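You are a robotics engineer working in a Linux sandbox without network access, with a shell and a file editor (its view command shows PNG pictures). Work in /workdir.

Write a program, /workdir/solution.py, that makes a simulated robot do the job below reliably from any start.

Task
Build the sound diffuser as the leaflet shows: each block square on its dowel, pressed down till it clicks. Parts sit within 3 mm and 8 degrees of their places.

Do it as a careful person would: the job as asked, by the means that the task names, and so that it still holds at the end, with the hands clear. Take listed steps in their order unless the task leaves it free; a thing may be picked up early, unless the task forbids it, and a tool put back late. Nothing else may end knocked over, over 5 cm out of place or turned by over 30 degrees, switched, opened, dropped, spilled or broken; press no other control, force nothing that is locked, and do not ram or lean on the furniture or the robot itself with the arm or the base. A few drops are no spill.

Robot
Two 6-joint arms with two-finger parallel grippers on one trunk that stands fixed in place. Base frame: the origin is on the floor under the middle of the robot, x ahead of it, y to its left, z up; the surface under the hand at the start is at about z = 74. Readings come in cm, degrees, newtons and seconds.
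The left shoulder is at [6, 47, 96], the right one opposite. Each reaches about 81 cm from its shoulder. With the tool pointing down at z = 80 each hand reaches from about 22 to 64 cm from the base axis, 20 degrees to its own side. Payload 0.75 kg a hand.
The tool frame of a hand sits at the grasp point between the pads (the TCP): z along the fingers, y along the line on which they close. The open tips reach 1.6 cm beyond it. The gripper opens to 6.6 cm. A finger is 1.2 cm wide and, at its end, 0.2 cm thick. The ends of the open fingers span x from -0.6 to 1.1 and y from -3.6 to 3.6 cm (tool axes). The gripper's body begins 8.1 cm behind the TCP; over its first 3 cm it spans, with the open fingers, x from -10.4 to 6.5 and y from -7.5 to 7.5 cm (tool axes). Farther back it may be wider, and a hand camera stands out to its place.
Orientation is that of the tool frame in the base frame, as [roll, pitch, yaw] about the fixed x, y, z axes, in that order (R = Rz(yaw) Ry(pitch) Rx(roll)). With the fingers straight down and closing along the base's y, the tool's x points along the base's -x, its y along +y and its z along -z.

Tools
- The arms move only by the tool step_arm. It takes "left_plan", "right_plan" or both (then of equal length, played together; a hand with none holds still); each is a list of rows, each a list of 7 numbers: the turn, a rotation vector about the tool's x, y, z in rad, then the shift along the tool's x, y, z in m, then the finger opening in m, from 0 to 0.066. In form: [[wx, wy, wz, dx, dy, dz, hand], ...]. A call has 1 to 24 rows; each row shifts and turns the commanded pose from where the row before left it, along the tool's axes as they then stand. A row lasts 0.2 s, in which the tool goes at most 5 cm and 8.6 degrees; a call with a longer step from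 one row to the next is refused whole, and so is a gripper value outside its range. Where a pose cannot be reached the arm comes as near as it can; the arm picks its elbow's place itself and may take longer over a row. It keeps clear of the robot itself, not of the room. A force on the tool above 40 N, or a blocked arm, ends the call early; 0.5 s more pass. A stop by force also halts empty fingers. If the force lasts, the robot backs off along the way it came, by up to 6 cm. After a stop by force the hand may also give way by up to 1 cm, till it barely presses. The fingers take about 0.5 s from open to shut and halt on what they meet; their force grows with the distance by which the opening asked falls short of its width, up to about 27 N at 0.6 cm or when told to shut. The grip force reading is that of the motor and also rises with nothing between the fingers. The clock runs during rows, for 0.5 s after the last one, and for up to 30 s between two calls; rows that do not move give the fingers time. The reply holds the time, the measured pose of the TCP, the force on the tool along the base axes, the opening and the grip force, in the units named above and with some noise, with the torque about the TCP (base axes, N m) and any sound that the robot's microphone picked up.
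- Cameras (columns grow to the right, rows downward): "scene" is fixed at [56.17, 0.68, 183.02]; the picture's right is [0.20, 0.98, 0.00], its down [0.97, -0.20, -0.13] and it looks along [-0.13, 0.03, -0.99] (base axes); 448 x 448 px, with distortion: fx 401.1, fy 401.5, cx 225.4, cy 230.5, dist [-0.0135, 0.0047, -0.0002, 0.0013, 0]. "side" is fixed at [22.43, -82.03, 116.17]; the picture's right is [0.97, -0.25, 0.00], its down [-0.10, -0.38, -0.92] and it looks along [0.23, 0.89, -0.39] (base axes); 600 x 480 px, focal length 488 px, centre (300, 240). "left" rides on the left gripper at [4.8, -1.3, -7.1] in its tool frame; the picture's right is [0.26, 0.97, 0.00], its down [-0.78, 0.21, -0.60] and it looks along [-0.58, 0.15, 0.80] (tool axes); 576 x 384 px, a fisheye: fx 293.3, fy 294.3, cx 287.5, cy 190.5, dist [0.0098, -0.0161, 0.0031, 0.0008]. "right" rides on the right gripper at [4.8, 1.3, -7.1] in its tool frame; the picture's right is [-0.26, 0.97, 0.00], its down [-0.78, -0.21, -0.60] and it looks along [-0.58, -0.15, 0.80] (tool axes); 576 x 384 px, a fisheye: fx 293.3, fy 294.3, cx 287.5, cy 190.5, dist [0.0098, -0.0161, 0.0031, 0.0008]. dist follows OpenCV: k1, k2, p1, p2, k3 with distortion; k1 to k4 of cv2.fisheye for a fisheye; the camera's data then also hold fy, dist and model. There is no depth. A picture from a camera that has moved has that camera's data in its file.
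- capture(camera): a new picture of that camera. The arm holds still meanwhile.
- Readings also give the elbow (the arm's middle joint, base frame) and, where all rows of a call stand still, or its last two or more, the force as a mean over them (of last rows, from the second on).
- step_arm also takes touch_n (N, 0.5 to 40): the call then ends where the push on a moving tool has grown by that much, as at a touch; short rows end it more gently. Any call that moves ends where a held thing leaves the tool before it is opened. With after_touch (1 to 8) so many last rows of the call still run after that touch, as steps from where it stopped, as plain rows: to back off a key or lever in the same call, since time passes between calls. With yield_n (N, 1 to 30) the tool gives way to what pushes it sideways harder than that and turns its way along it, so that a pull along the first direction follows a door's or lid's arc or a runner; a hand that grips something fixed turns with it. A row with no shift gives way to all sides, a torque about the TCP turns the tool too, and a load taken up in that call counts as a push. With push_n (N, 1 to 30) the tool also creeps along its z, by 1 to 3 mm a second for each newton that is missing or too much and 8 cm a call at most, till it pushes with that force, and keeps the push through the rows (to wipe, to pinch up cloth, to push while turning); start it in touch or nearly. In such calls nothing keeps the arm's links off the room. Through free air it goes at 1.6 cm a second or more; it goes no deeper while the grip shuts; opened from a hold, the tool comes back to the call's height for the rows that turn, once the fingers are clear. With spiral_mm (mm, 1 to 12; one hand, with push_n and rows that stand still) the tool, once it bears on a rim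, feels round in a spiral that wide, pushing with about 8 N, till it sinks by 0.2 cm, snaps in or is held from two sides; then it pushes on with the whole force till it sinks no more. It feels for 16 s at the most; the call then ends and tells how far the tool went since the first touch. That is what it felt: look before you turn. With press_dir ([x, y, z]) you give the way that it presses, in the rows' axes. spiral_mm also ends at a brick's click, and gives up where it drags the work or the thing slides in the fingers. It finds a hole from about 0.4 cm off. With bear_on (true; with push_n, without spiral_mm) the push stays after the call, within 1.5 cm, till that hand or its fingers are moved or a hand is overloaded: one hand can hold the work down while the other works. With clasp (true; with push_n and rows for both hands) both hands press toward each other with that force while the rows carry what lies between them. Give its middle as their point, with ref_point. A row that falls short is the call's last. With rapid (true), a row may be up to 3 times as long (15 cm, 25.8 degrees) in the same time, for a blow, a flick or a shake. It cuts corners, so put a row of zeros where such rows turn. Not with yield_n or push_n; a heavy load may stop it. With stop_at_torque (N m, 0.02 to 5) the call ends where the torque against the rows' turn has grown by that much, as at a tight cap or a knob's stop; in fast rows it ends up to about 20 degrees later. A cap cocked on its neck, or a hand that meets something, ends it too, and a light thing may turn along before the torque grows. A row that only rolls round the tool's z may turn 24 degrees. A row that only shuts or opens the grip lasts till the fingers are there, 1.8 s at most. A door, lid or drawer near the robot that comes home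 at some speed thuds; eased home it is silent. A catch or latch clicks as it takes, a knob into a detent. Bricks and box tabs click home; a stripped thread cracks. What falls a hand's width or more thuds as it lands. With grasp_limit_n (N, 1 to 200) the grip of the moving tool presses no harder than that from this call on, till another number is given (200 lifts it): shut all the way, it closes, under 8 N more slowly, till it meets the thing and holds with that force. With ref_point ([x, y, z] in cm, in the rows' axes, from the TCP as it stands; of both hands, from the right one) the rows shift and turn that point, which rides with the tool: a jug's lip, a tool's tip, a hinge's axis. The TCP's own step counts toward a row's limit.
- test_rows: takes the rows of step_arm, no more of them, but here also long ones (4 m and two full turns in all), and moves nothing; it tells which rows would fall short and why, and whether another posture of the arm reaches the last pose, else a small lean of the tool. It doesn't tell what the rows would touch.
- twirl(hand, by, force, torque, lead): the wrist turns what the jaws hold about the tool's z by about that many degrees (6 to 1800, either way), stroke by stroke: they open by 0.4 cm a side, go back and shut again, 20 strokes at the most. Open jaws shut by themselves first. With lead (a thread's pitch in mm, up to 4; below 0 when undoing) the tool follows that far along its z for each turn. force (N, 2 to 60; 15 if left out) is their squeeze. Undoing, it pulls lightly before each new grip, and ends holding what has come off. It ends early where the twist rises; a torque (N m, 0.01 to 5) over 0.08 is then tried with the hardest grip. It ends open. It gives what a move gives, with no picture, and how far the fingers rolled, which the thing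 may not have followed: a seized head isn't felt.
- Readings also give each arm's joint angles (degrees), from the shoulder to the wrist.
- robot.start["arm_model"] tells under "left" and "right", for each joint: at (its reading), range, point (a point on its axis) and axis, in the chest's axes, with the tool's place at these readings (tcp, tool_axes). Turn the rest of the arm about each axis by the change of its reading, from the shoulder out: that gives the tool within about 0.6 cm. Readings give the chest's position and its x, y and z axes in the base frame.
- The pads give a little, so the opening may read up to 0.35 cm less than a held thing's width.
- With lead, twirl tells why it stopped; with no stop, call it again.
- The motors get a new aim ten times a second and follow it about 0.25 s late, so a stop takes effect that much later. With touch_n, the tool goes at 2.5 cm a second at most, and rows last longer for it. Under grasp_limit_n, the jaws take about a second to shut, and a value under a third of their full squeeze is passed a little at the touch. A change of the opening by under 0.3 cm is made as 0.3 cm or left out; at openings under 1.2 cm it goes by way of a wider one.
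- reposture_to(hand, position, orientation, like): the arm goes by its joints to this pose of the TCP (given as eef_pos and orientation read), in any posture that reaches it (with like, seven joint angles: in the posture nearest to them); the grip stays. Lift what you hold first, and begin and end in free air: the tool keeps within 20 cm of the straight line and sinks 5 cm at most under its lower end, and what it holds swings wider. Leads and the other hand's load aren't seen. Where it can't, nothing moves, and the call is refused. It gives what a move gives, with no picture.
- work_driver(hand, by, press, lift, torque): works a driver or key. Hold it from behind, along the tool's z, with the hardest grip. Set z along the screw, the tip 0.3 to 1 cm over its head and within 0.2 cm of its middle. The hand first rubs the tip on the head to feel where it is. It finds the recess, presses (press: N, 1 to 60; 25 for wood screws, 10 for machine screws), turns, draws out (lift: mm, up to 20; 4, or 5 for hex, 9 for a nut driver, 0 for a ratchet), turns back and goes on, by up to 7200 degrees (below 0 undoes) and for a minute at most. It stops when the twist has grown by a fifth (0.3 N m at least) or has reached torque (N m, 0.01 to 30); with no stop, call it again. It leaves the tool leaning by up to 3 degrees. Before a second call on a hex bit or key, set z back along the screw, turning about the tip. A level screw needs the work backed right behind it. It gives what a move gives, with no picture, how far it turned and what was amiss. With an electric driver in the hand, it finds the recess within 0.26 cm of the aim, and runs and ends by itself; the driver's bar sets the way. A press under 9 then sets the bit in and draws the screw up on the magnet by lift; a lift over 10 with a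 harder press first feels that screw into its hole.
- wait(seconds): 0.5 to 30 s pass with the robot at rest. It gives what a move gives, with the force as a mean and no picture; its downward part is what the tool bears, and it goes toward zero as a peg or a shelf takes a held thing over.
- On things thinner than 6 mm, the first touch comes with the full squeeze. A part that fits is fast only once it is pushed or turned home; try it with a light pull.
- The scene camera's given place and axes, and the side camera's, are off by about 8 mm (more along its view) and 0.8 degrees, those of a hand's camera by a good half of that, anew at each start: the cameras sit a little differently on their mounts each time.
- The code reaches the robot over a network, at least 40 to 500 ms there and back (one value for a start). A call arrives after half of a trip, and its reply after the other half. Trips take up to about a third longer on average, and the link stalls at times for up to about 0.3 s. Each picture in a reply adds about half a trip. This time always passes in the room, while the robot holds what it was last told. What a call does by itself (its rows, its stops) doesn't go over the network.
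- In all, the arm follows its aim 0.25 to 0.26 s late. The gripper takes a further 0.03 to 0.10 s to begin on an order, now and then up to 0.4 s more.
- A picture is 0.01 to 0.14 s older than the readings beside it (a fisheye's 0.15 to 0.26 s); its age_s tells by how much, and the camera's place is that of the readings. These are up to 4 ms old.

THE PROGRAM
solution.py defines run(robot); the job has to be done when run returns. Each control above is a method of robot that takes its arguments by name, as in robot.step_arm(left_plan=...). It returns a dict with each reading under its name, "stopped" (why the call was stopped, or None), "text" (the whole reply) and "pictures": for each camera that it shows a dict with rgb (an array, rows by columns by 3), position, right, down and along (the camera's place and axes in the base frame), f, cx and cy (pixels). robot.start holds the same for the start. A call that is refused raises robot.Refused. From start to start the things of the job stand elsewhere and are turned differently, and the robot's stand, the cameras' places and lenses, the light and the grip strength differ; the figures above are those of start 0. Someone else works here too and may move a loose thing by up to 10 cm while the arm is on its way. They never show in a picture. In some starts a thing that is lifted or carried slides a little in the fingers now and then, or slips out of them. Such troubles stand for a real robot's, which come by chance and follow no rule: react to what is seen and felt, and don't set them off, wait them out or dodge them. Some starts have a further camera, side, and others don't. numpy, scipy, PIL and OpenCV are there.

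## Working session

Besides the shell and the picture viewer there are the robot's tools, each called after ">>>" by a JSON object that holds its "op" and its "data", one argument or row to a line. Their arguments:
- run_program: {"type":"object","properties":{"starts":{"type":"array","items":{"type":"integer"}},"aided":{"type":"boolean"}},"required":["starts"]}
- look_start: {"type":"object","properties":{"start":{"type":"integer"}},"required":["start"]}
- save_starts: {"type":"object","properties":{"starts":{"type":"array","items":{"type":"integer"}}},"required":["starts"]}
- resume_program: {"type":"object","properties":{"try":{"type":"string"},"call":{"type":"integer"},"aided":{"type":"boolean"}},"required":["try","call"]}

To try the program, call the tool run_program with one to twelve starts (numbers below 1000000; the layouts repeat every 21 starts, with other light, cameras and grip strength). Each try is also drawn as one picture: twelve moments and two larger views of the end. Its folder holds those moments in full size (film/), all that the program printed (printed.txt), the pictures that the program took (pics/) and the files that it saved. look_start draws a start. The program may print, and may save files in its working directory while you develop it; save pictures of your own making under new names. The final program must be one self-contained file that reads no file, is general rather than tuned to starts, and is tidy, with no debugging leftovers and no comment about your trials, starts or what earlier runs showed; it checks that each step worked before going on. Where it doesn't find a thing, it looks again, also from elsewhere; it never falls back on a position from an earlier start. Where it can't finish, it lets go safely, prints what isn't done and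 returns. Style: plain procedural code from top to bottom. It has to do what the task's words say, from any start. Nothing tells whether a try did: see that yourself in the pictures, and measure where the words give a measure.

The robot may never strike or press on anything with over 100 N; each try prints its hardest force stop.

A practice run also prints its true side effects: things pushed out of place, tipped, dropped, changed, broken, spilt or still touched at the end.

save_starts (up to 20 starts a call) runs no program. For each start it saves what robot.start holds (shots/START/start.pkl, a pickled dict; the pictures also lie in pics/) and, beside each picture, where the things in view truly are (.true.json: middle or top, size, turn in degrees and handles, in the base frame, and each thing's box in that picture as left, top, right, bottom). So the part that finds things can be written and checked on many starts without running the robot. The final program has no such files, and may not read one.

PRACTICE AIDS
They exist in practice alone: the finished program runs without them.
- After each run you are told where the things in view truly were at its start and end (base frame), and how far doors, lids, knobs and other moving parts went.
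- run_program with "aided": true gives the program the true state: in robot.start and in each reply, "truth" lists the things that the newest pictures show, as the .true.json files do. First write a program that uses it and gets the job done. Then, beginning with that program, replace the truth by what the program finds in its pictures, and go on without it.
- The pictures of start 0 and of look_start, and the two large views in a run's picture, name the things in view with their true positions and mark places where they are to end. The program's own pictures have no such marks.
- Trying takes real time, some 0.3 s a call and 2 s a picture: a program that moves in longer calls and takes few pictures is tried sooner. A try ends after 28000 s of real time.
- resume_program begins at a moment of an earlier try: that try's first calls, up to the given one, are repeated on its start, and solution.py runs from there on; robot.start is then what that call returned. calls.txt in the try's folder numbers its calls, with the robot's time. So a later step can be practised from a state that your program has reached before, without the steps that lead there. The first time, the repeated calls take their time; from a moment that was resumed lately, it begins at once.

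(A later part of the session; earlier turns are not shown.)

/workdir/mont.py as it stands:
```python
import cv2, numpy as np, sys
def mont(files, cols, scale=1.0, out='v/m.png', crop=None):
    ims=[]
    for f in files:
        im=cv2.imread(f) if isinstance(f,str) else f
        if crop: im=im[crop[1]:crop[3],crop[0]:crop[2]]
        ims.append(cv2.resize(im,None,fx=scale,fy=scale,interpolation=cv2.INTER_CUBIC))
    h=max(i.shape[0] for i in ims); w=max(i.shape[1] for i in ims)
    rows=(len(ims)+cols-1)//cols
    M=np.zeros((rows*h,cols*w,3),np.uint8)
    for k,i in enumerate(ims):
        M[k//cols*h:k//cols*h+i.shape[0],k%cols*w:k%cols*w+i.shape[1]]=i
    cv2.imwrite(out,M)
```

View /workdir/v/a.png

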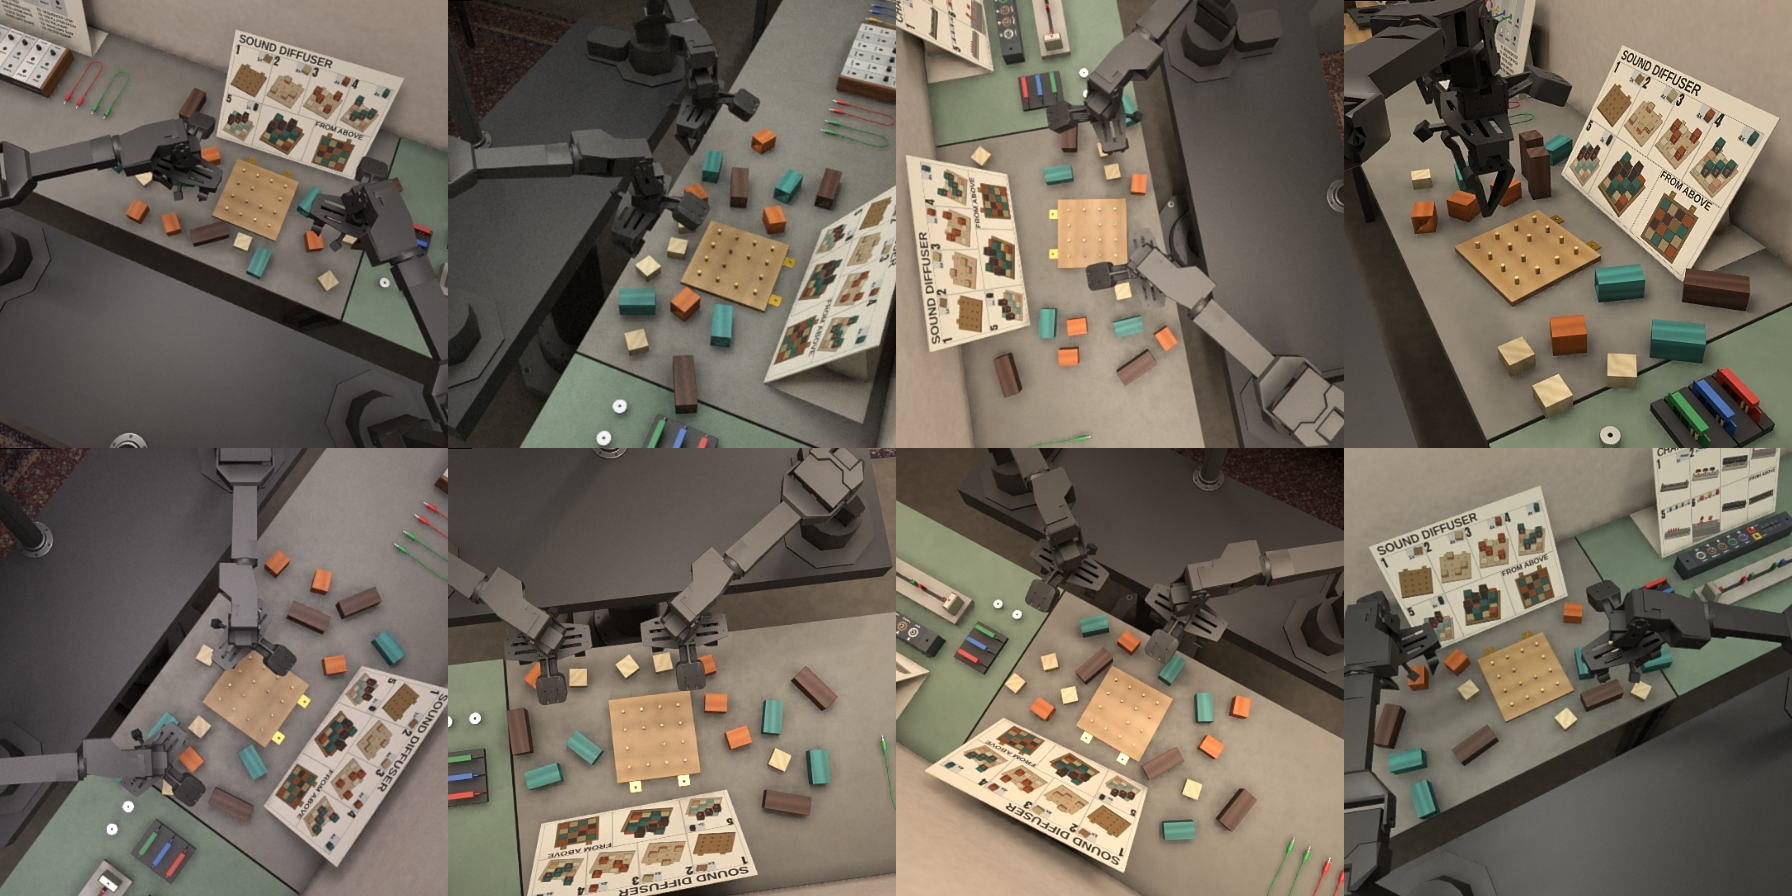

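View /workdir/v/b.png

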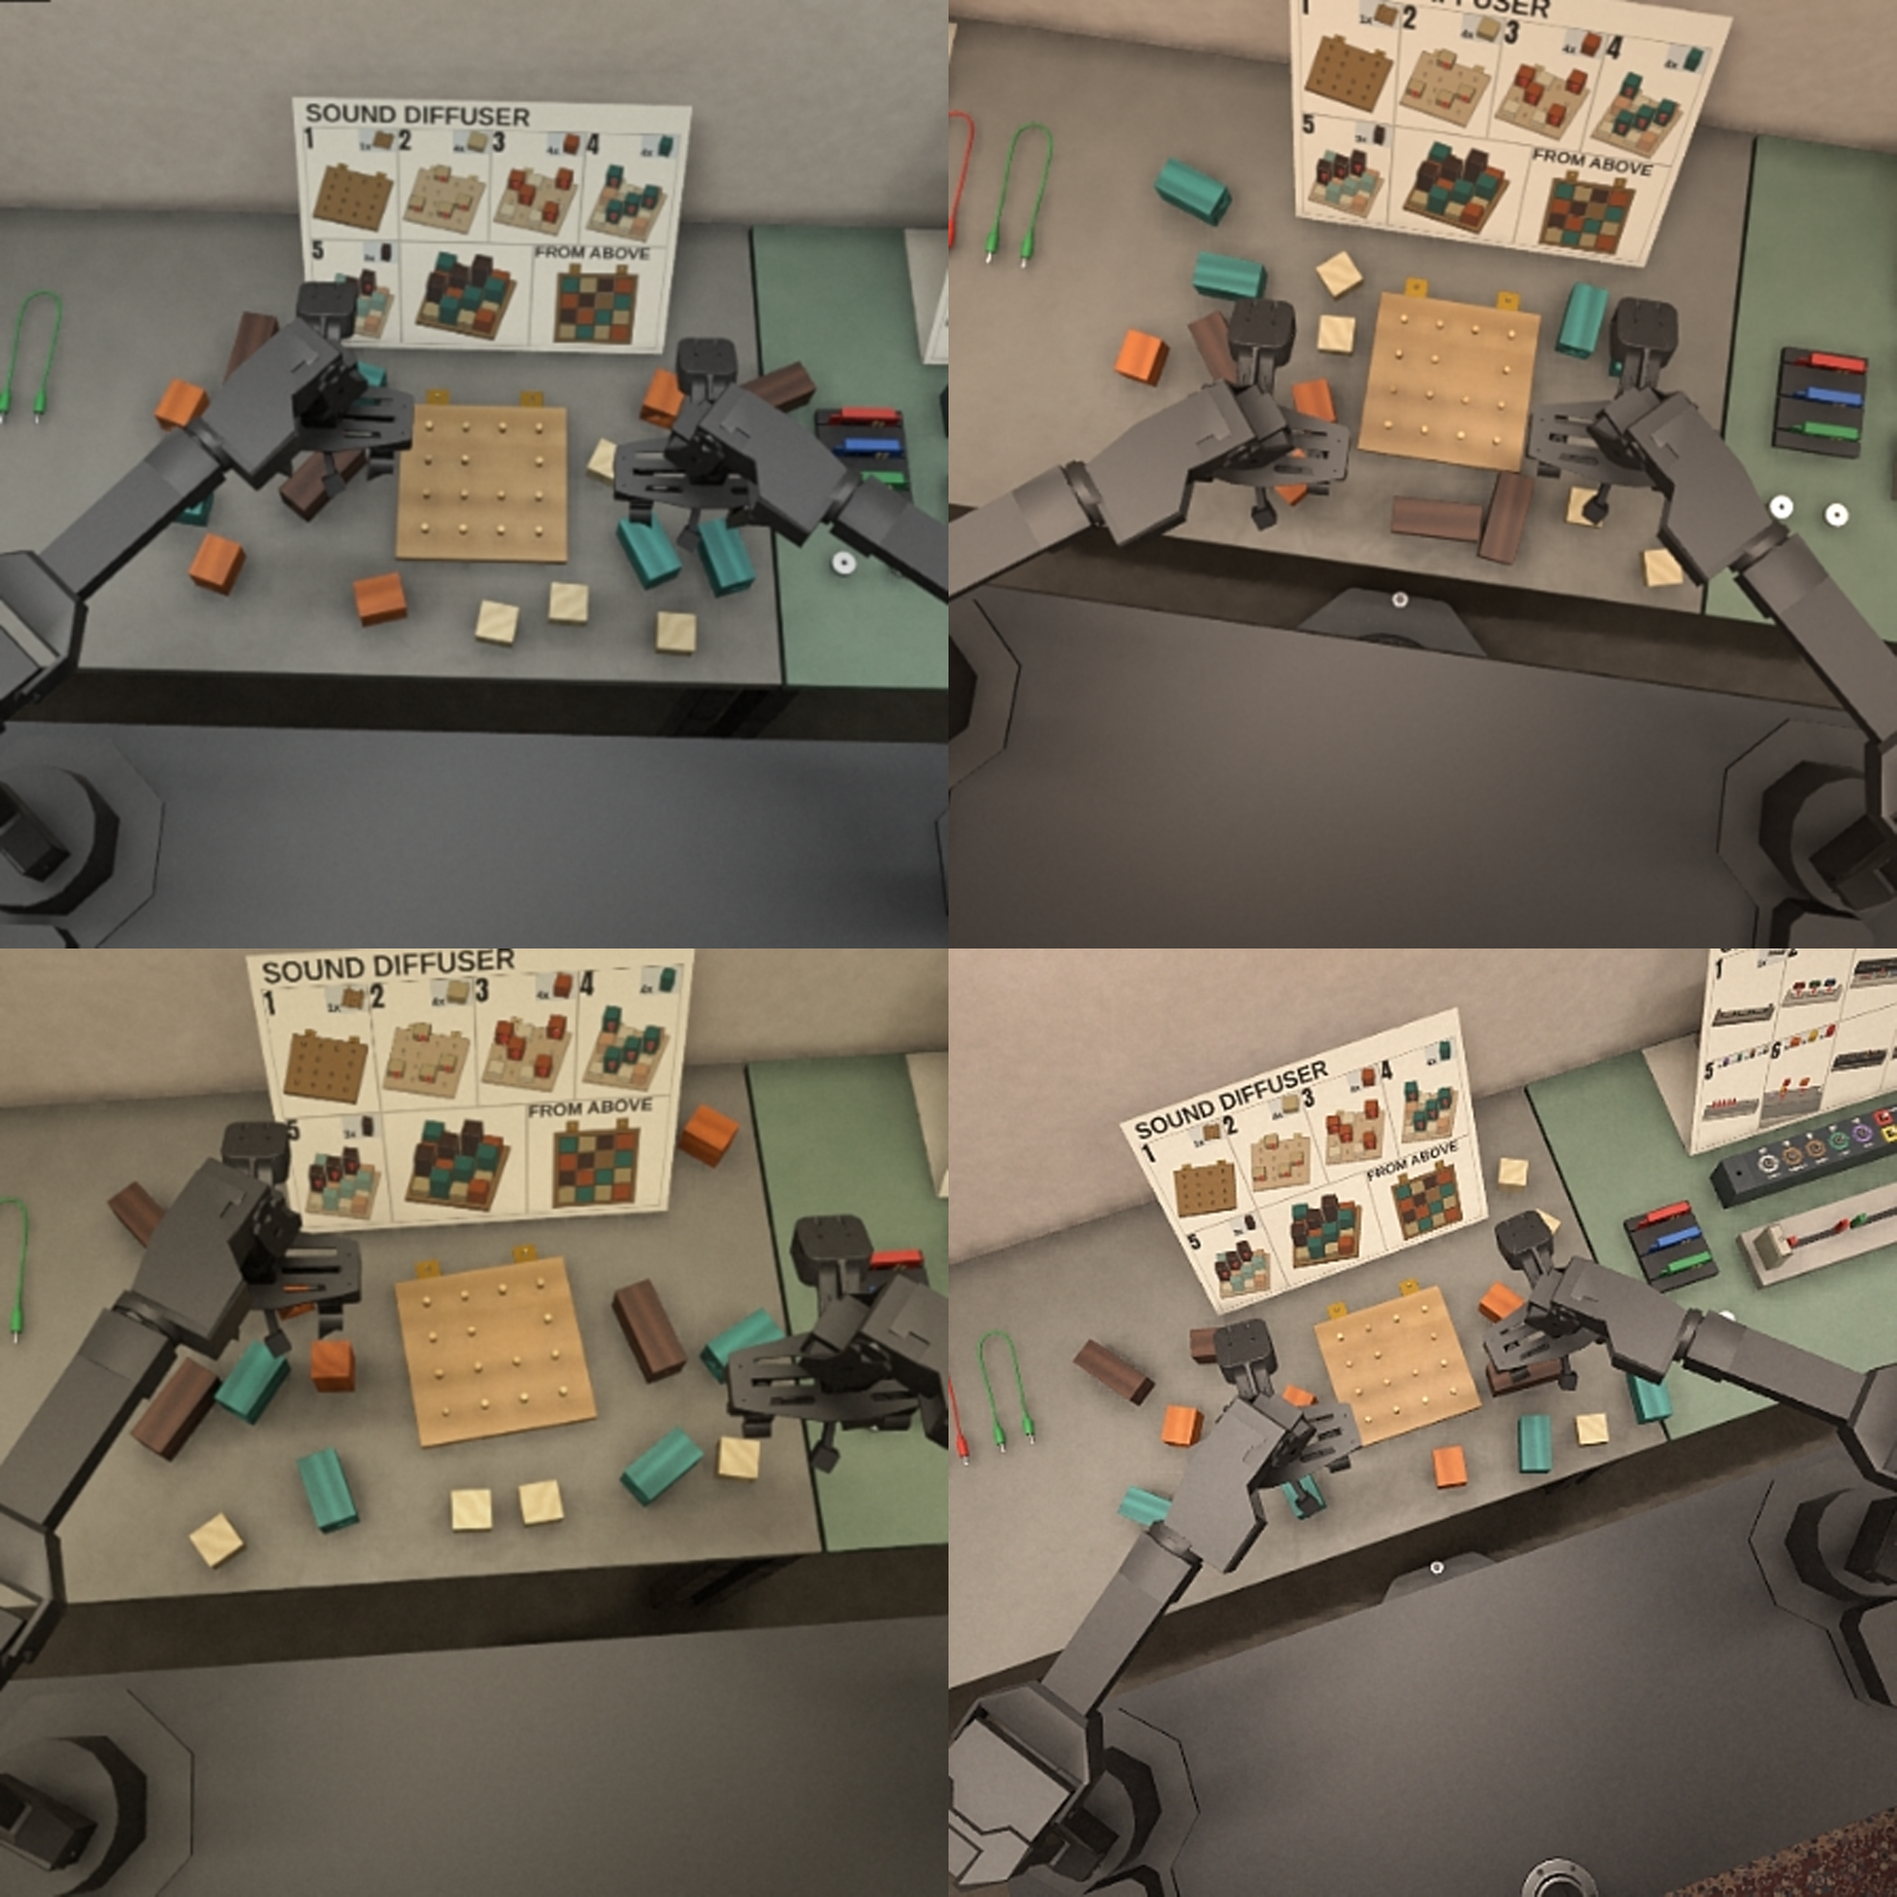

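```bash
cd /workdir; python3 -c "
from mont import *
import json,pickle
a=cv2.imread('shots/15/pics/000_scene.png')
mont([a[30:290,200:448]],1,5,'v/a.png')
mont(['shots/%d/pics/000_left.png'%i for i in (2,5,8,15)],2,1.6,'v/b.png')
for i in range(20):
    s=pickle.load(open('shots/%d/start.pkl'%i,'rb'))
    T={}
    for c in s['pictures']:
        for t in json.load(open('shots/%d/pics/000_%s.true.json'%(i,c)))['things']:
            T[(t['name'],tuple(t['centre']))]=t
    print('start',i,' '.join('%s(%.0f,%.0f,%d,%d)'%(t['name'][:2],t['centre'][0],t['centre'][1],t['yaw'],t['tilt']) for k,t in sorted(T.items())), set(t['foot_top_z'][0] for t in T.values()))
"
```

```text
start 0 br(34,36,130,90) br(49,-20,24,90) br(59,-8,55,90) cr(34,-12,-101,0) cr(35,-30,162,0) cr(36,18,-78,0) cr(48,-29,134,0) di(43,4,87,0) or(34,26,-125,90) or(45,-11,59,90) or(45,23,-23,90) or(56,22,171,90) te(33,-20,-67,90) te(57,34,-8,90) te(61,10,64,90) te(71,-25,-12,90) {74.0}
start 1 br(43,26,-4,90) br(58,32,103,90) br(73,-30,12,90) cr(32,-21,-13,0) cr(41,15,27,0) cr(42,-27,39,0) cr(49,-20,-81,0) di(39,-4,-92,0) or(33,23,-100,90) or(49,15,129,90) or(57,9,-73,90) or(61,-21,66,90) te(32,16,14,90) te(53,-28,-6,90) te(58,-2,50,90) te(60,20,20,90) {74.0}
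start 2 br(48,25,-39,90) br(59,-26,106,90) br(63,34,172,90) cr(31,-14,176,0) cr(31,5,-10,0) cr(34,-2,-3,0) cr(51,-7,155,0) di(50,7,-90,0) or(34,18,105,90) or(37,36,161,90) or(56,42,-21,90) or(59,-14,-21,90) te(39,-20,18,90) te(40,-11,-155,90) te(45,41,83,90) te(60,23,73,90) {74.0}
start 3 br(40,-21,156,90) br(43,22,12,90) br(70,27,69,90) cr(34,16,12,0) cr(59,-26,-171,0) cr(59,3,149,0) cr(67,-31,98,0) di(40,-3,100,0) or(41,13,122,90) or(41,30,-31,90) or(46,-28,165,90) or(60,14,-57,90) te(53,18,-151,90) te(54,35,-4,90) te(59,-17,158,90) te(59,-8,178,90) {74.0}
start 4 br(58,-18,2,90) br(58,28,156,90) br(60,40,-124,90) cr(32,7,57,0) cr(44,-9,-127,0) cr(49,33,120,0) cr(57,-11,-152,0) di(50,7,-90,0) or(32,39,30,90) or(32,15,-124,90) or(32,-5,-18,90) or(40,31,151,90) te(35,-15,19,90) te(40,23,155,90) te(47,-20,-150,90) te(48,22,-95,0) {74.0}
start 5 br(32,-4,92,90) br(33,-12,173,90) br(47,23,35,90) cr(30,-30,104,0) cr(36,-20,179,0) cr(52,11,-88,0) cr(59,12,-49,0) di(50,-3,-90,0) or(34,13,141,90) or(43,-29,-64,90) or(43,12,21,90) or(46,32,170,90) te(56,-24,179,90) te(56,24,-93,90) te(57,-17,-8,90) te(66,30,70,90) {74.0}
start 6 br(39,42,71,90) br(50,28,53,90) br(55,-24,45,90) cr(31,-18,-58,0) cr(32,12,1,0) cr(34,31,-153,0) cr(60,-10,47,0) di(50,7,-90,0) or(29,-2,165,90) or(37,23,-179,90) or(59,31,-95,90) or(62,41,80,90) te(38,-14,88,90) te(45,-10,108,90) te(50,42,163,90) te(69,33,-176,90) {74.0}
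start 7 br(34,-13,81,90) br(43,21,3,90) br(60,21,-62,90) cr(31,-2,-44,0) cr(32,7,20,0) cr(42,-16,111,0) cr(70,37,-168,0) di(50,7,-90,0) or(32,27,111,90) or(39,28,72,90) or(41,40,157,90) or(43,-7,-56,90) te(51,39,42,90) te(52,30,1,90) te(55,-8,-155,90) te(58,-19,144,90) {74.0}
start 8 br(45,40,-36,90) br(50,-10,17,90) br(66,44,-141,90) cr(31,36,123,0) cr(32,10,-91,0) cr(32,3,5,0) cr(36,-18,-101,0) di(51,7,-84,0) or(49,24,-93,0) or(56,37,-177,90) or(58,29,16,90) or(74,-20,53,90) te(35,25,16,90) te(35,-10,126,90) te(48,33,-34,90) te(48,-20,-60,90) {74.0}
start 9 br(41,-20,-93,90) br(59,18,-104,90) br(60,35,-142,90) cr(31,-26,-103,0) cr(42,24,-11,0) cr(61,-29,-50,0) cr(70,-28,-26,0) di(50,-3,-90,0) or(32,-5,-11,90) or(47,12,138,90) or(49,28,-27,90) or(52,-20,-147,90) te(31,-17,-19,90) te(33,-35,117,90) te(36,15,-172,90) te(39,35,50,90) {74.0}
start 10 br(39,31,161,90) br(49,-9,-162,90) br(57,46,151,90) cr(31,0,-128,0) cr(32,17,86,0) cr(49,36,-40,0) cr(60,-9,165,0) di(46,13,-3,0) or(32,10,-178,90) or(36,49,146,90) or(46,-2,168,90) or(61,14,70,90) te(33,-14,-107,90) te(47,45,86,90) te(56,-19,-77,90) te(59,34,-34,90) {74.0}
start 11 br(40,24,86,90) br(44,36,92,90) br(68,-20,22,90) cr(32,21,-119,0) cr(33,2,64,0) cr(38,-12,96,0) cr(51,-20,69,0) di(50,7,-90,0) or(32,11,-156,90) or(33,31,-41,90) or(46,-12,-74,90) or(62,35,-12,90) te(43,-26,86,90) te(50,24,-145,90) te(54,-8,-174,90) te(60,24,-66,90) {74.0}
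start 12 br(33,5,-52,90) br(64,-35,115,90) br(68,25,-4,90) cr(34,-29,-125,0) cr(35,-4,2,0) cr(42,28,-25,0) cr(48,-31,-88,0) di(50,-3,-90,0) or(32,26,176,90) or(32,15,-139,90) or(42,-22,-151,90) or(55,14,127,90) te(31,-10,-3,90) te(44,37,163,90) te(46,19,-72,90) te(53,-18,-16,90) {74.0}
start 13 br(42,18,-72,90) br(49,-34,107,90) br(62,26,91,90) cr(31,-12,155,0) cr(34,3,-59,0) cr(35,-4,-80,0) cr(36,-30,-51,0) di(50,-3,-90,0) or(33,11,138,90) or(42,37,61,90) or(42,-18,71,90) or(52,12,-57,90) te(33,-21,-157,90) te(33,23,-79,90) te(51,-20,106,90) te(52,23,80,90) {74.0}
start 14 br(40,34,-157,90) br(46,-32,83,90) br(73,29,98,90) cr(36,-19,91,0) cr(37,-26,-85,0) cr(40,14,91,0) cr(72,-30,-47,0) di(46,-4,-99,0) or(30,-14,-106,90) or(31,28,113,90) or(53,20,177,90) or(56,28,-7,90) te(30,-36,99,90) te(40,23,3,90) te(51,-21,179,90) te(60,18,78,90) {74.0}
start 15 br(57,24,-101,0) br(59,32,-91,0) br(68,-19,139,90) cr(34,-16,-177,0) cr(36,-24,-179,0) cr(36,40,-102,0) cr(46,-25,-32,0) di(47,6,-79,0) or(32,24,69,90) or(40,24,-56,90) or(42,-16,-21,90) or(50,26,19,90) te(45,35,-99,90) te(55,-10,-20,90) te(56,-25,122,90) te(67,37,25,90) {74.0}
start 16 br(43,25,-169,90) br(51,35,58,90) br(54,-23,-170,90) cr(28,2,-83,0) cr(32,19,77,0) cr(37,-13,176,0) cr(40,-28,-148,0) di(44,2,-90,0) or(29,32,83,90) or(40,-20,169,90) or(40,34,-70,90) or(55,19,-135,90) te(29,-30,75,90) te(30,-18,-95,90) te(52,-12,156,90) te(63,30,162,90) {74.0}
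start 17 br(42,40,-143,90) br(44,-28,-176,90) br(67,29,73,90) cr(32,-2,-59,0) cr(32,6,-175,0) cr(33,-14,174,0) cr(57,29,57,0) di(50,2,-90,0) or(32,-23,135,90) or(34,15,-80,90) or(43,17,-100,90) or(51,21,-79,90) te(48,29,-13,90) te(49,-14,46,90) te(54,-23,-80,90) te(60,38,-4,90) {74.0}
start 18 br(42,-1,162,90) br(55,27,148,90) br(56,48,168,90) cr(47,-12,45,0) cr(52,-3,-137,0) cr(56,-17,171,0) cr(57,36,99,0) di(50,12,-90,0) or(31,4,80,90) or(32,38,-165,90) or(45,36,85,90) or(58,-7,-95,90) te(32,-7,-48,90) te(32,17,-6,90) te(37,30,-150,90) te(67,38,-58,90) {74.0}
start 19 br(34,-3,87,90) br(36,30,102,90) br(50,47,-35,90) cr(31,-12,-56,0) cr(33,8,-166,0) cr(45,-13,161,0) cr(50,27,104,0) di(50,12,-90,0) or(59,-7,-121,90) or(59,26,-67,90) or(59,37,162,90) or(71,42,93,90) te(30,45,-2,90) te(36,-20,82,90) te(40,46,77,90) te(44,-3,163,90) {74.0}
```

View /workdir/v/a.png

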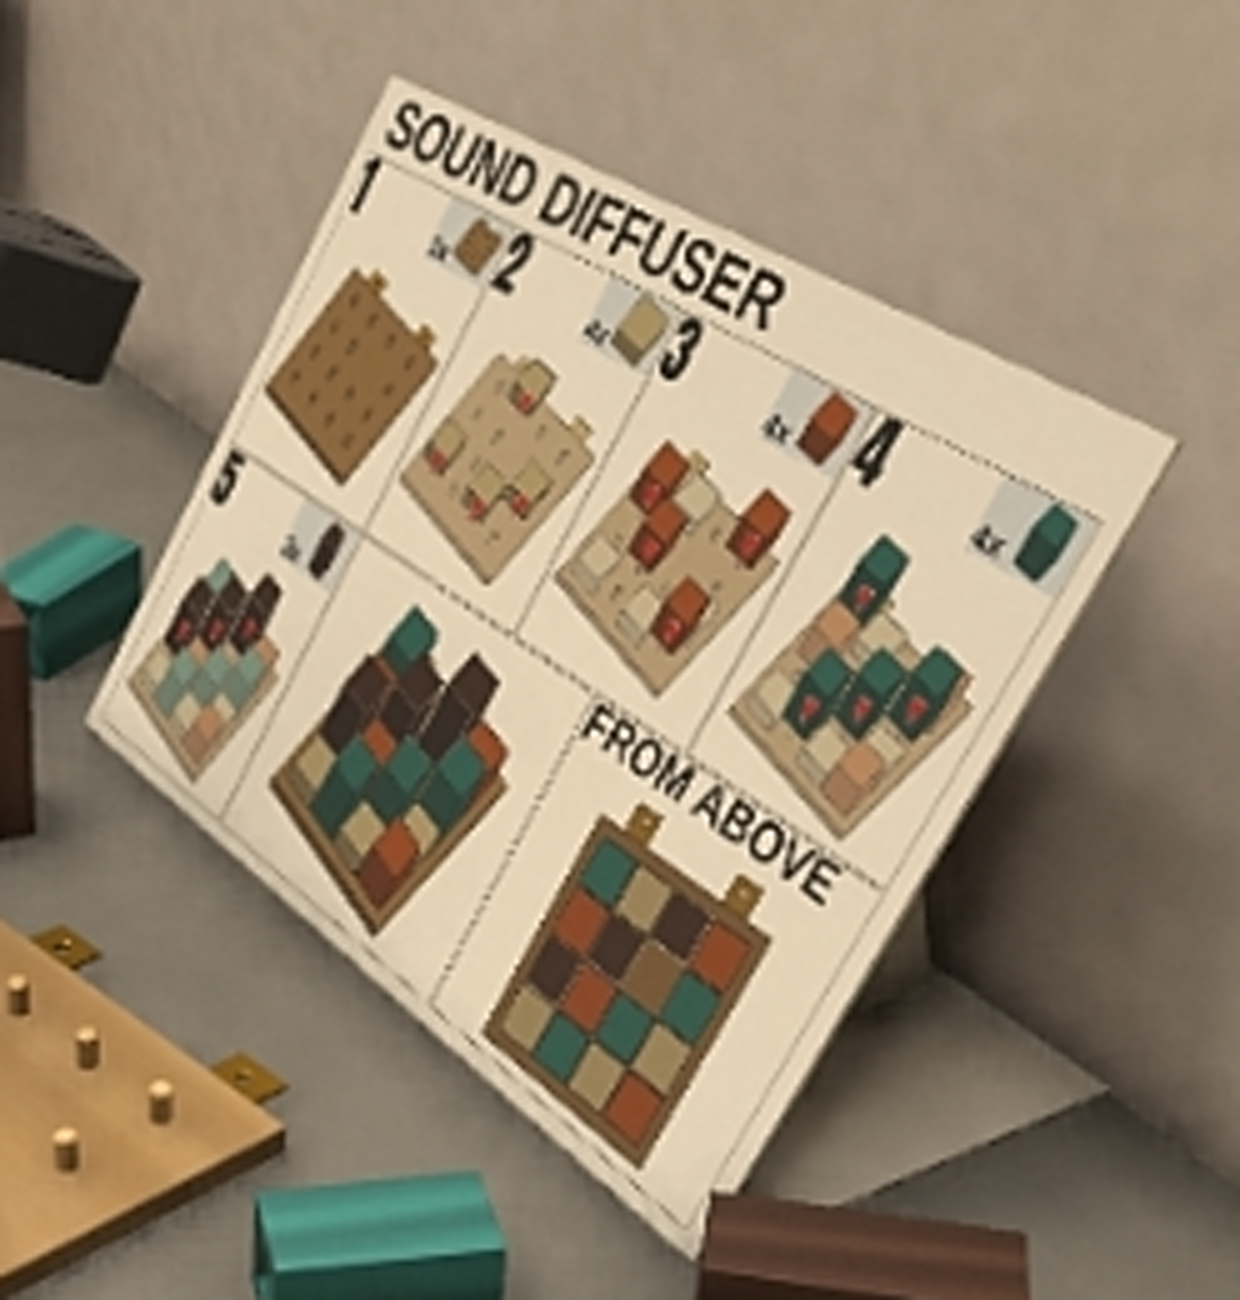

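View /workdir/v/b.png

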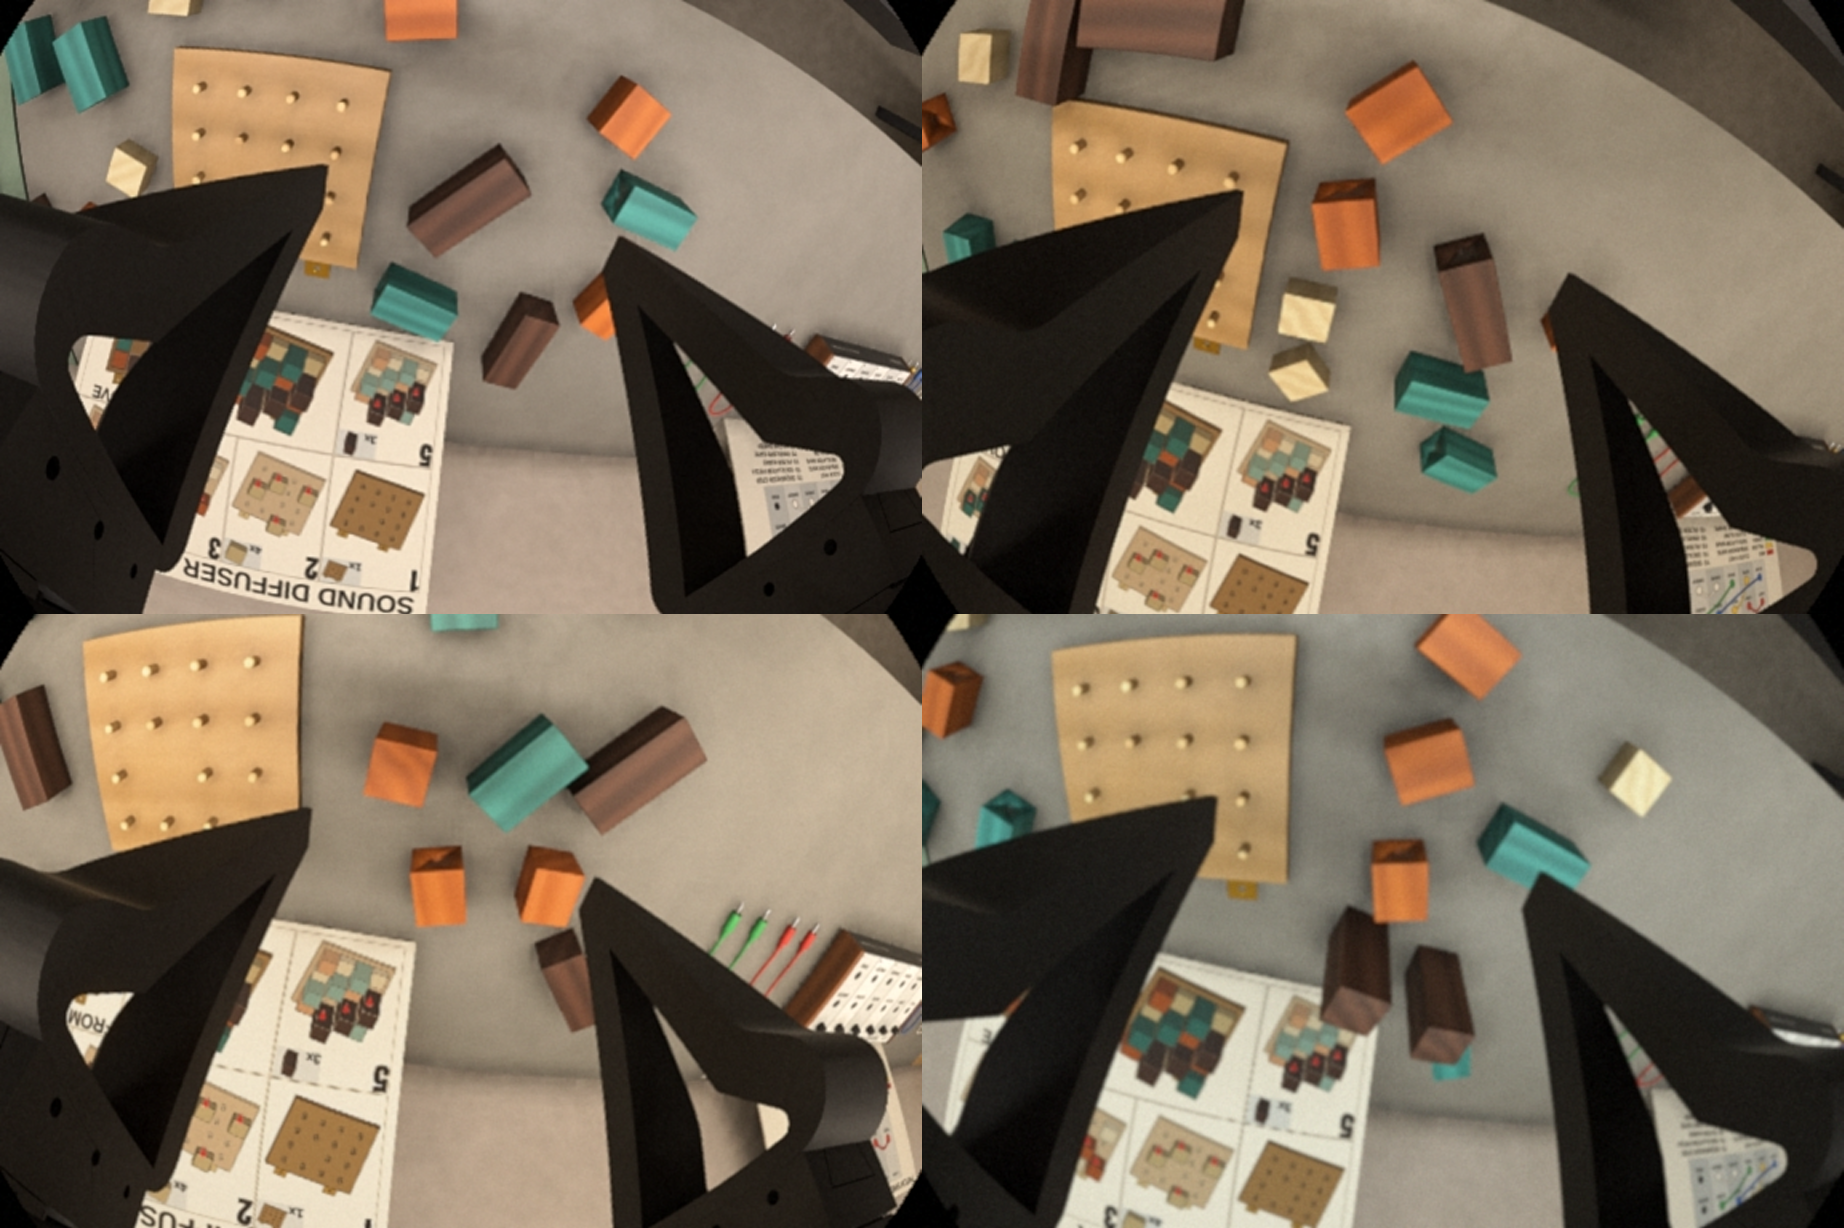

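>>> {"op": "look_start", "data": {
  "start": 20
}}

```text
clock: 0.0
left_eef_pos: [33.24, 12.35, 100.07]
left_orientation: [179.5, -0.3, -180.0]
left_contact_force: [-0.1, 0.2, 0.5]
left_ft_torque: [-0.01, -0.01, 0.0]
left_opening: 6.6
left_gripper_force: 0.0
left_joint angles: [51.9, 16.9, 0.0, 78.7, 0.0, 85.1, 51.8]
left_elbow: [14.89, 35.6, 123.0]
right_eef_pos: [31.36, -16.46, 104.65]
right_orientation: [-179.6, -0.4, 180.0]
right_contact_force: [0.1, 0.2, 0.0]
right_ft_torque: [0.0, -0.02, -0.02]
right_opening: 6.6
right_gripper_force: 0.0
right_joint angles: [50.3, 7.7, 0.0, 82.9, 0.1, 90.1, 50.2]
right_elbow: [12.3, -39.39, 124.9]
chest position: [0.01, -0.01, 96.01]
chest axes: [[1.0, 0.0, 0.0], [0.0, 1.0, 0.0], [0.0, 0.0, 1.0]]
pictures: runs/002_start20/pics/000_scene.png, runs/002_start20/pics/000_right.png, runs/002_start20/pics/000_left.png, runs/002_start20/pics/000_side.png
```

```bash
cd /workdir
cat > solution.py <<'E'
import numpy as np, pickle, time
from scipy.spatial.transform import Rotation as Rot
def pose(r,h):
    T=np.eye(4);T[:3,3]=r[h+'_eef_pos'];T[:3,:3]=Rot.from_euler('xyz',r[h+'_orientation'],degrees=True).as_matrix();return T
def rows(A,B,op,sp=3.0,ang=7.0):
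    w=Rot.from_matrix(A[:3,:3].T@B[:3,:3]).as_rotvec()
    n=int(max(1,np.ceil(np.linalg.norm(B[:3,3]-A[:3,3])/sp),np.ceil(np.degrees(np.linalg.norm(w))/ang)))
    out=[]
    for i in range(n):
        R=A[:3,:3]@Rot.from_rotvec(w*i/n).as_matrix()
        out.append([*map(float,w/n),*map(float,R.T@(B[:3,3]-A[:3,3])/n/100),op])
    return out
def mk(p,yaw=0,tilt=0,roll=0):
    T=np.eye(4);T[:3,3]=p
    T[:3,:3]=Rot.from_euler('z',yaw,degrees=True).as_matrix()@Rot.from_euler('y',-tilt,degrees=True).as_matrix()@np.diag([-1,1,-1.])@Rot.from_euler('z',roll,degrees=True).as_matrix()
    return T
def run(robot):
    log=[]
    h='left'
    r=robot.start
    print([m for m in dir(robot) if not m.startswith('_')])
    C=pose(r,h)
    def rep(tag,r,C):
        M=pose(r,h)
        print(tag,'t',r['clock'],'err',np.round(M[:3,3]-C[:3,3],2),np.round(np.degrees(Rot.from_matrix(M[:3,:3]@C[:3,:3].T).as_rotvec()),1),'F',r[h+'_contact_force'],r['stopped'],list(r.get('pictures',{})),r[h+'_joint angles'])
    def go(B,op=0.066,pic=False,**kw):
        nonlocal C
        rr=rows(C,B,op,**kw)
        while rr:
            t=time.time();r=robot.step_arm(left_plan=rr[:24]);rr=rr[24:]
        C=B;rep('go %.1fs'%(time.time()-t),r,C)
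        if pic:
            t=time.time();r=robot.capture(camera='left');rep('cap %.1fs'%(time.time()-t),r,C);log.append(r)
        return r
    r=go(mk([40,14,95]));print(r['text'])
    for i in range(3):
        r=robot.step_arm(left_plan=[[0,0,0,0,0,0,0.066]]);rep('zero',r,C)
    r=go(mk([42,12,88]),pic=True)
    print(log[-1]['text'])
    for d in ([.1,0,0],)*5+([-.1,0,0],)*8+([0,.1,0],)*5+([0,0,-.1],)*5+([0,0,.1],)*8:
        B=C.copy();B[:3,3]+=d;go(B);print('   ',np.round(C[:3,3],2))
    go(mk([44,10,84]),pic=True)
    go(mk([48,8,84],0,25),pic=True)
    go(mk([52,5,84],0,40),pic=True)
    log.append(robot.capture(camera='side'));log.append(robot.capture(camera='right'))
    go(mk([48,8,86],-90,30),pic=True)
    go(mk([48,8,90],-45,30),pic=True)
    go(mk([48,8,90],-45,30,90),pic=True)
    go(mk([48,8,90],-45,30,170),pic=True)
    log.append(robot.capture(camera='side'));log.append(robot.capture(camera='right'))
    print(robot.test_rows(left_plan=[[0,0,0,0,0,0.3,0.066]])['text'])
    go(mk([48,8,90],-45,30,80),op=0.04,pic=True)
    go(mk([42,12,90]),op=0.0,pic=True)
    r=robot.reposture_to(hand='left',position=[30,45,105],orientation=[180,0,180]);print(r['text'])
    r=robot.reposture_to(hand='right',position=[30,-45,105],orientation=[180,0,180]);print(r['text'])
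    log.append(robot.capture(camera='scene'))
    pickle.dump(log,open('log.pkl','wb'))
E
```

```text
(no output)
```

>>> {"op": "run_program", "data": {
  "starts": [2],
  "aided": true
}}

```text
start 2: the program crashed; ended at 7 s after 6 calls; force stops 0; side effects: none; picture: runs/003_start2/film.png
truly, at the start (base frame, cm): diffuser board middle [49.5, 7.0, 74.6], turned -90.0 degrees; cream diffuser block middle [31.3, 5.2, 75.2], turned -10.0 degrees; cream diffuser block middle [30.7, -14.0, 75.2], turned 176.0 degrees; cream diffuser block middle [50.6, -7.4, 75.2], turned 155.0 degrees; cream diffuser block middle [33.7, -2.5, 75.2], turned -3.0 degrees; orange diffuser block middle [37.1, 35.8, 76.0], turned 161.0 degrees; orange diffuser block middle [33.5, 17.8, 76.0], turned 105.0 degrees; orange diffuser block middle [56.0, 41.8, 76.0], turned -21.0 degrees; orange diffuser block middle [58.7, -13.8, 76.0], turned -21.0 degrees; teal diffuser block middle [59.9, 22.7, 76.0], turned 73.0 degrees; teal diffuser block middle [39.4, -19.6, 76.0], turned 18.0 degrees; teal diffuser block middle [44.7, 41.4, 76.0], turned 83.0 degrees; teal diffuser block middle [40.1, -11.3, 76.0], turned -155.0 degrees; brown diffuser block middle [48.1, 25.0, 76.0], turned -39.0 degrees; brown diffuser block middle [62.8, 34.4, 76.0], turned 172.0 degrees; brown diffuser block middle [59.2, -25.7, 76.0], turned 106.0 degrees
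truly, at the end (base frame, cm): diffuser board middle [49.5, 7.0, 74.6], turned -90.0 degrees; cream diffuser block middle [31.3, 5.2, 75.2], turned -10.0 degrees; cream diffuser block middle [30.7, -14.0, 75.2], turned 176.0 degrees; cream diffuser block middle [50.6, -7.4, 75.2], turned 155.0 degrees; cream diffuser block middle [33.7, -2.5, 75.2], turned -3.0 degrees; orange diffuser block middle [37.1, 35.8, 76.0], turned 161.0 degrees; orange diffuser block middle [33.5, 17.8, 76.0], turned 105.0 degrees; orange diffuser block middle [56.0, 41.8, 76.0], turned -21.0 degrees; orange diffuser block middle [58.7, -13.8, 76.0], turned -21.0 degrees; teal diffuser block middle [59.9, 22.7, 76.0], turned 73.0 degrees; teal diffuser block middle [39.4, -19.6, 76.0], turned 18.0 degrees; teal diffuser block middle [44.7, 41.4, 76.0], turned 83.0 degrees; teal diffuser block middle [40.1, -11.3, 76.0], turned -155.0 degrees; brown diffuser block middle [48.1, 25.0, 76.0], turned -39.0 degrees; brown diffuser block middle [62.8, 34.4, 76.0], turned 172.0 degrees; brown diffuser block middle [59.2, -25.7, 76.0], turned 106.0 degrees
['Refused', 'start']
go 0.9s t 1.8 err [-0.11  0.36  0.27] [ 0.3 -0.  -0.1] F [-3.0, 3.9, -0.8] None [] [44.0, 24.1, 0.0, 76.9, -0.2, 79.3, 43.9]
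clock: 1.8
left_eef_pos: [39.89, 14.36, 95.27]
left_orientation: [179.7, 0.0, 179.9]
left_contact_force: [-3.0, 3.9, -0.8]
left_ft_torque: [0.04, 0.08, 0.03]
left_opening: 6.59
left_gripper_force: 0.1
left_joint angles: [44.0, 24.1, 0.0, 76.9, -0.2, 79.3, 43.9]
left_elbow: [18.7, 34.69, 121.0]
right_eef_pos: [33.46, -11.56, 102.32]
right_orientation: [-179.5, -0.3, 180.0]
right_contact_force: [1.3, 1.6, 1.9]
right_ft_torque: [-0.07, 0.11, 0.0]
right_opening: 6.59
right_gripper_force: 0.1
right_joint angles: [52.3, 18.2, 0.0, 72.5, 0.0, 89.9, 52.2]
right_elbow: [15.2, -35.1, 122.61]
left joints allow a turn about the tool's z of: [220.0, -130.0]
chest position: [-0.01, -0.02, 96.0]
chest axes: [[1.0, 0.0, 0.0], [0.0, 1.0, 0.0], [0.0, 0.0, 1.0]]
zero t 2.9 err [-0.07  0.3   0.23] [ 0.2 -0.1 -0.1] F [-2.7, 4.2, -0.2] None [] [44.0, 24.2, 0.0, 76.7, -0.2, 79.2, 43.9]
zero t 4.0 err [-0.05  0.27  0.24] [ 0.2 -0.1 -0.1] F [-2.9, 3.5, -0.4] None [] [44.0, 24.2, 0.0, 76.7, -0.2, 79.2, 43.9]
zero t 5.1 err [-0.04  0.25  0.25] [ 0.2 -0.1 -0.1] F [-4.0, 3.7, 0.8] None [] [44.1, 24.3, 0.0, 76.6, -0.2, 79.2, 43.9]
go 0.8s t 6.6 err [-0.1  0.3  0.4] [ 0.3 -0.  -0.1] F [-3.7, 4.2, -0.6] None [] [44.1, 33.5, 0.0, 74.7, -0.2, 72.1, 44.0]
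Traceback (most recent call last):
  File "solution.py", line 38, in run
    r=go(mk([42,12,88]),pic=True)
  File "solution.py", line 33, in go
    t=time.time();r=robot.capture(camera='left');rep('cap %.1fs'%(time.time()-t),r,C);log.append(r)
                                                 ~~~^^^^^^^^^^^^^^^^^^^^^^^^^^^^^^^^^
  File "solution.py", line 24, in rep
    M=pose(r,h)
  File "solution.py", line 4, in pose
    T=np.eye(4);T[:3,3]=r[h+'_eef_pos'];T[:3,:3]=Rot.from_euler('xyz',r[h+'_orientation'],degrees=True).as_matrix();return T
                        ~^^^^^^^^^^^^^^
KeyError: 'left_eef_pos'
```

```bash
cd /workdir; ls runs runs/*
```

```text
runs:
002_start20
003_start2

runs/002_start20:
pics

runs/003_start2:
calls.txt
film
film.png
pics
printed.txt
solution.py
```

```bash
cd /workdir; python3 - <<'E'
s=open('solution.py').read()
s=s.replace("t=time.time();r=robot.capture(camera='left');rep('cap %.1fs'%(time.time()-t),r,C);log.append(r)","t=time.time();p=robot.capture(camera='left');print('cap',time.time()-t,list(p));p['r']=r;log.append(p)")
open('solution.py','w').write(s)
E
```

```text
(no output)
```

>>> {"op": "run_program", "data": {
  "starts": [2],
  "aided": true
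}}

```text
start 2: the program ran to its end; ended at 81 s after 63 calls; force stops 0; side effects: none; picture: runs/004_start2/film.png
truly, at the start (base frame, cm): diffuser board middle [49.5, 7.0, 74.6], turned -90.0 degrees; cream diffuser block middle [31.3, 5.2, 75.2], turned -10.0 degrees; cream diffuser block middle [30.7, -14.0, 75.2], turned 176.0 degrees; cream diffuser block middle [50.6, -7.4, 75.2], turned 155.0 degrees; cream diffuser block middle [33.7, -2.5, 75.2], turned -3.0 degrees; orange diffuser block middle [37.1, 35.8, 76.0], turned 161.0 degrees; orange diffuser block middle [33.5, 17.8, 76.0], turned 105.0 degrees; orange diffuser block middle [56.0, 41.8, 76.0], turned -21.0 degrees; orange diffuser block middle [58.7, -13.8, 76.0], turned -21.0 degrees; teal diffuser block middle [59.9, 22.7, 76.0], turned 73.0 degrees; teal diffuser block middle [39.4, -19.6, 76.0], turned 18.0 degrees; teal diffuser block middle [44.7, 41.4, 76.0], turned 83.0 degrees; teal diffuser block middle [40.1, -11.3, 76.0], turned -155.0 degrees; brown diffuser block middle [48.1, 25.0, 76.0], turned -39.0 degrees; brown diffuser block middle [62.8, 34.4, 76.0], turned 172.0 degrees; brown diffuser block middle [59.2, -25.7, 76.0], turned 106.0 degrees
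truly, at the end (base frame, cm): diffuser board middle [49.5, 7.0, 74.6], turned -90.0 degrees; cream diffuser block middle [31.3, 5.2, 75.2], turned -10.0 degrees; cream diffuser block middle [30.7, -14.0, 75.2], turned 176.0 degrees; cream diffuser block middle [50.6, -7.4, 75.2], turned 155.0 degrees; cream diffuser block middle [33.7, -2.5, 75.2], turned -3.0 degrees; orange diffuser block middle [37.1, 35.8, 76.0], turned 161.0 degrees; orange diffuser block middle [33.5, 17.8, 76.0], turned 105.0 degrees; orange diffuser block middle [56.0, 41.8, 76.0], turned -21.0 degrees; orange diffuser block middle [58.7, -13.8, 76.0], turned -21.0 degrees; teal diffuser block middle [59.9, 22.7, 76.0], turned 73.0 degrees; teal diffuser block middle [39.4, -19.6, 76.0], turned 18.0 degrees; teal diffuser block middle [44.7, 41.4, 76.0], turned 83.0 degrees; teal diffuser block middle [40.1, -11.3, 76.0], turned -155.0 degrees; brown diffuser block middle [48.1, 25.0, 76.0], turned -39.0 degrees; brown diffuser block middle [62.8, 34.4, 76.0], turned 172.0 degrees; brown diffuser block middle [59.2, -25.7, 76.0], turned 106.0 degrees
, -3.8, -0.7] None [] [42.2, 31.2, 0.0, 83.8, 2.9, 36.8, -4.6]
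cap 0.8259541988372803 ['stopped', 'text', 'taken', 'truth', 'pictures']
go 1.9s t 60.2 err [-0.07  0.14 -1.69] [1.  1.6 0.3] F [4.3, -2.6, -1.1] None [] [42.3, 31.0, 0.0, 84.0, 2.3, 36.8, -93.7]
cap 0.7282588481903076 ['stopped', 'text', 'taken', 'truth', 'pictures']
go 1.6s t 64.2 err [-0.11  0.   -1.55] [0.8 1.4 0.1] F [2.3, -2.0, -2.0] None [] [42.4, 30.9, 0.0, 84.1, 2.6, 36.6, -174.2]
cap 0.9489011764526367 ['stopped', 'text', 'taken', 'truth', 'pictures']
left hand would fall short: row 1 (row 1: joint 2, 6 at its end (1 is at the shoulder); short by 8.9 cm and 0.0 degrees; no clear posture reaches the last pose from here)
go 1.7s t 69.8 err [-0.04  0.08 -1.4 ] [ 1.1  1.  -0.3] F [0.8, -0.1, -2.0] None [] [42.4, 30.8, 0.0, 84.1, 2.2, 36.7, -84.4]
cap 0.8411190509796143 ['stopped', 'text', 'taken', 'truth', 'pictures']
go 2.2s t 75.1 err [-0.01 -0.02  0.31] [-0.1 -0.3 -0.6] F [-3.6, 3.5, 0.1] None [] [44.3, 32.5, 0.0, 72.5, -0.1, 74.7, 43.7]
cap 0.8860163688659668 ['stopped', 'text', 'taken', 'truth', 'pictures']
clock: 77.9
left_eef_pos: [30.33, 44.85, 104.49]
left_orientation: [179.9, -1.0, 179.8]
left_contact_force: [3.9, 0.2, 1.1]
left_ft_torque: [-0.03, -0.09, 0.0]
left_opening: 0.0
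left_gripper_force: 26.0
left_joint angles: [5.0, -21.0, 0.0, 114.2, 0.0, 87.9, 4.8]
left_elbow: [0.78, 47.51, 126.1]
right_eef_pos: [33.42, -11.59, 102.3]
right_orientation: [-179.5, -0.1, -180.0]
right_contact_force: [-0.1, 0.5, -0.5]
right_ft_torque: [0.0, -0.01, -0.02]
right_opening: 6.59
right_gripper_force: 0.0
right_joint angles: [52.3, 18.0, 0.0, 72.7, -0.2, 89.7, 52.3]
right_elbow: [15.11, -35.2, 122.69]
chest position: [-0.01, -0.02, 96.0]
chest axes: [[1.0, 0.0001, 0.0], [-0.0001, 1.0, 0.0], [0.0, 0.0, 1.0]]
clock: 80.0
left_eef_pos: [30.22, 44.9, 104.46]
left_orientation: [179.9, -1.1, 179.8]
left_contact_force: [3.5, -1.4, 1.2]
left_ft_torque: [-0.03, -0.07, 0.03]
left_opening: 0.0
left_gripper_force: 25.5
left_joint angles: [5.0, -21.1, 0.0, 114.3, 0.0, 87.9, 4.8]
left_elbow: [0.78, 47.51, 126.1]
right_eef_pos: [30.24, -44.89, 104.48]
right_orientation: [-179.9, -1.2, -179.9]
right_contact_force: [3.6, 0.7, 1.4]
right_ft_torque: [-0.05, 0.1, 0.0]
right_opening: 6.59
right_gripper_force: 0.0
right_joint angles: [4.9, -21.0, 0.0, 114.2, 0.0, 88.1, 4.8]
right_elbow: [0.79, -47.41, 126.12]
chest position: [-0.01, -0.02, 96.0]
chest axes: [[1.0, -0.0001, 0.0], [0.0001, 1.0, 0.0], [0.0, 0.0, 1.0]]
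```

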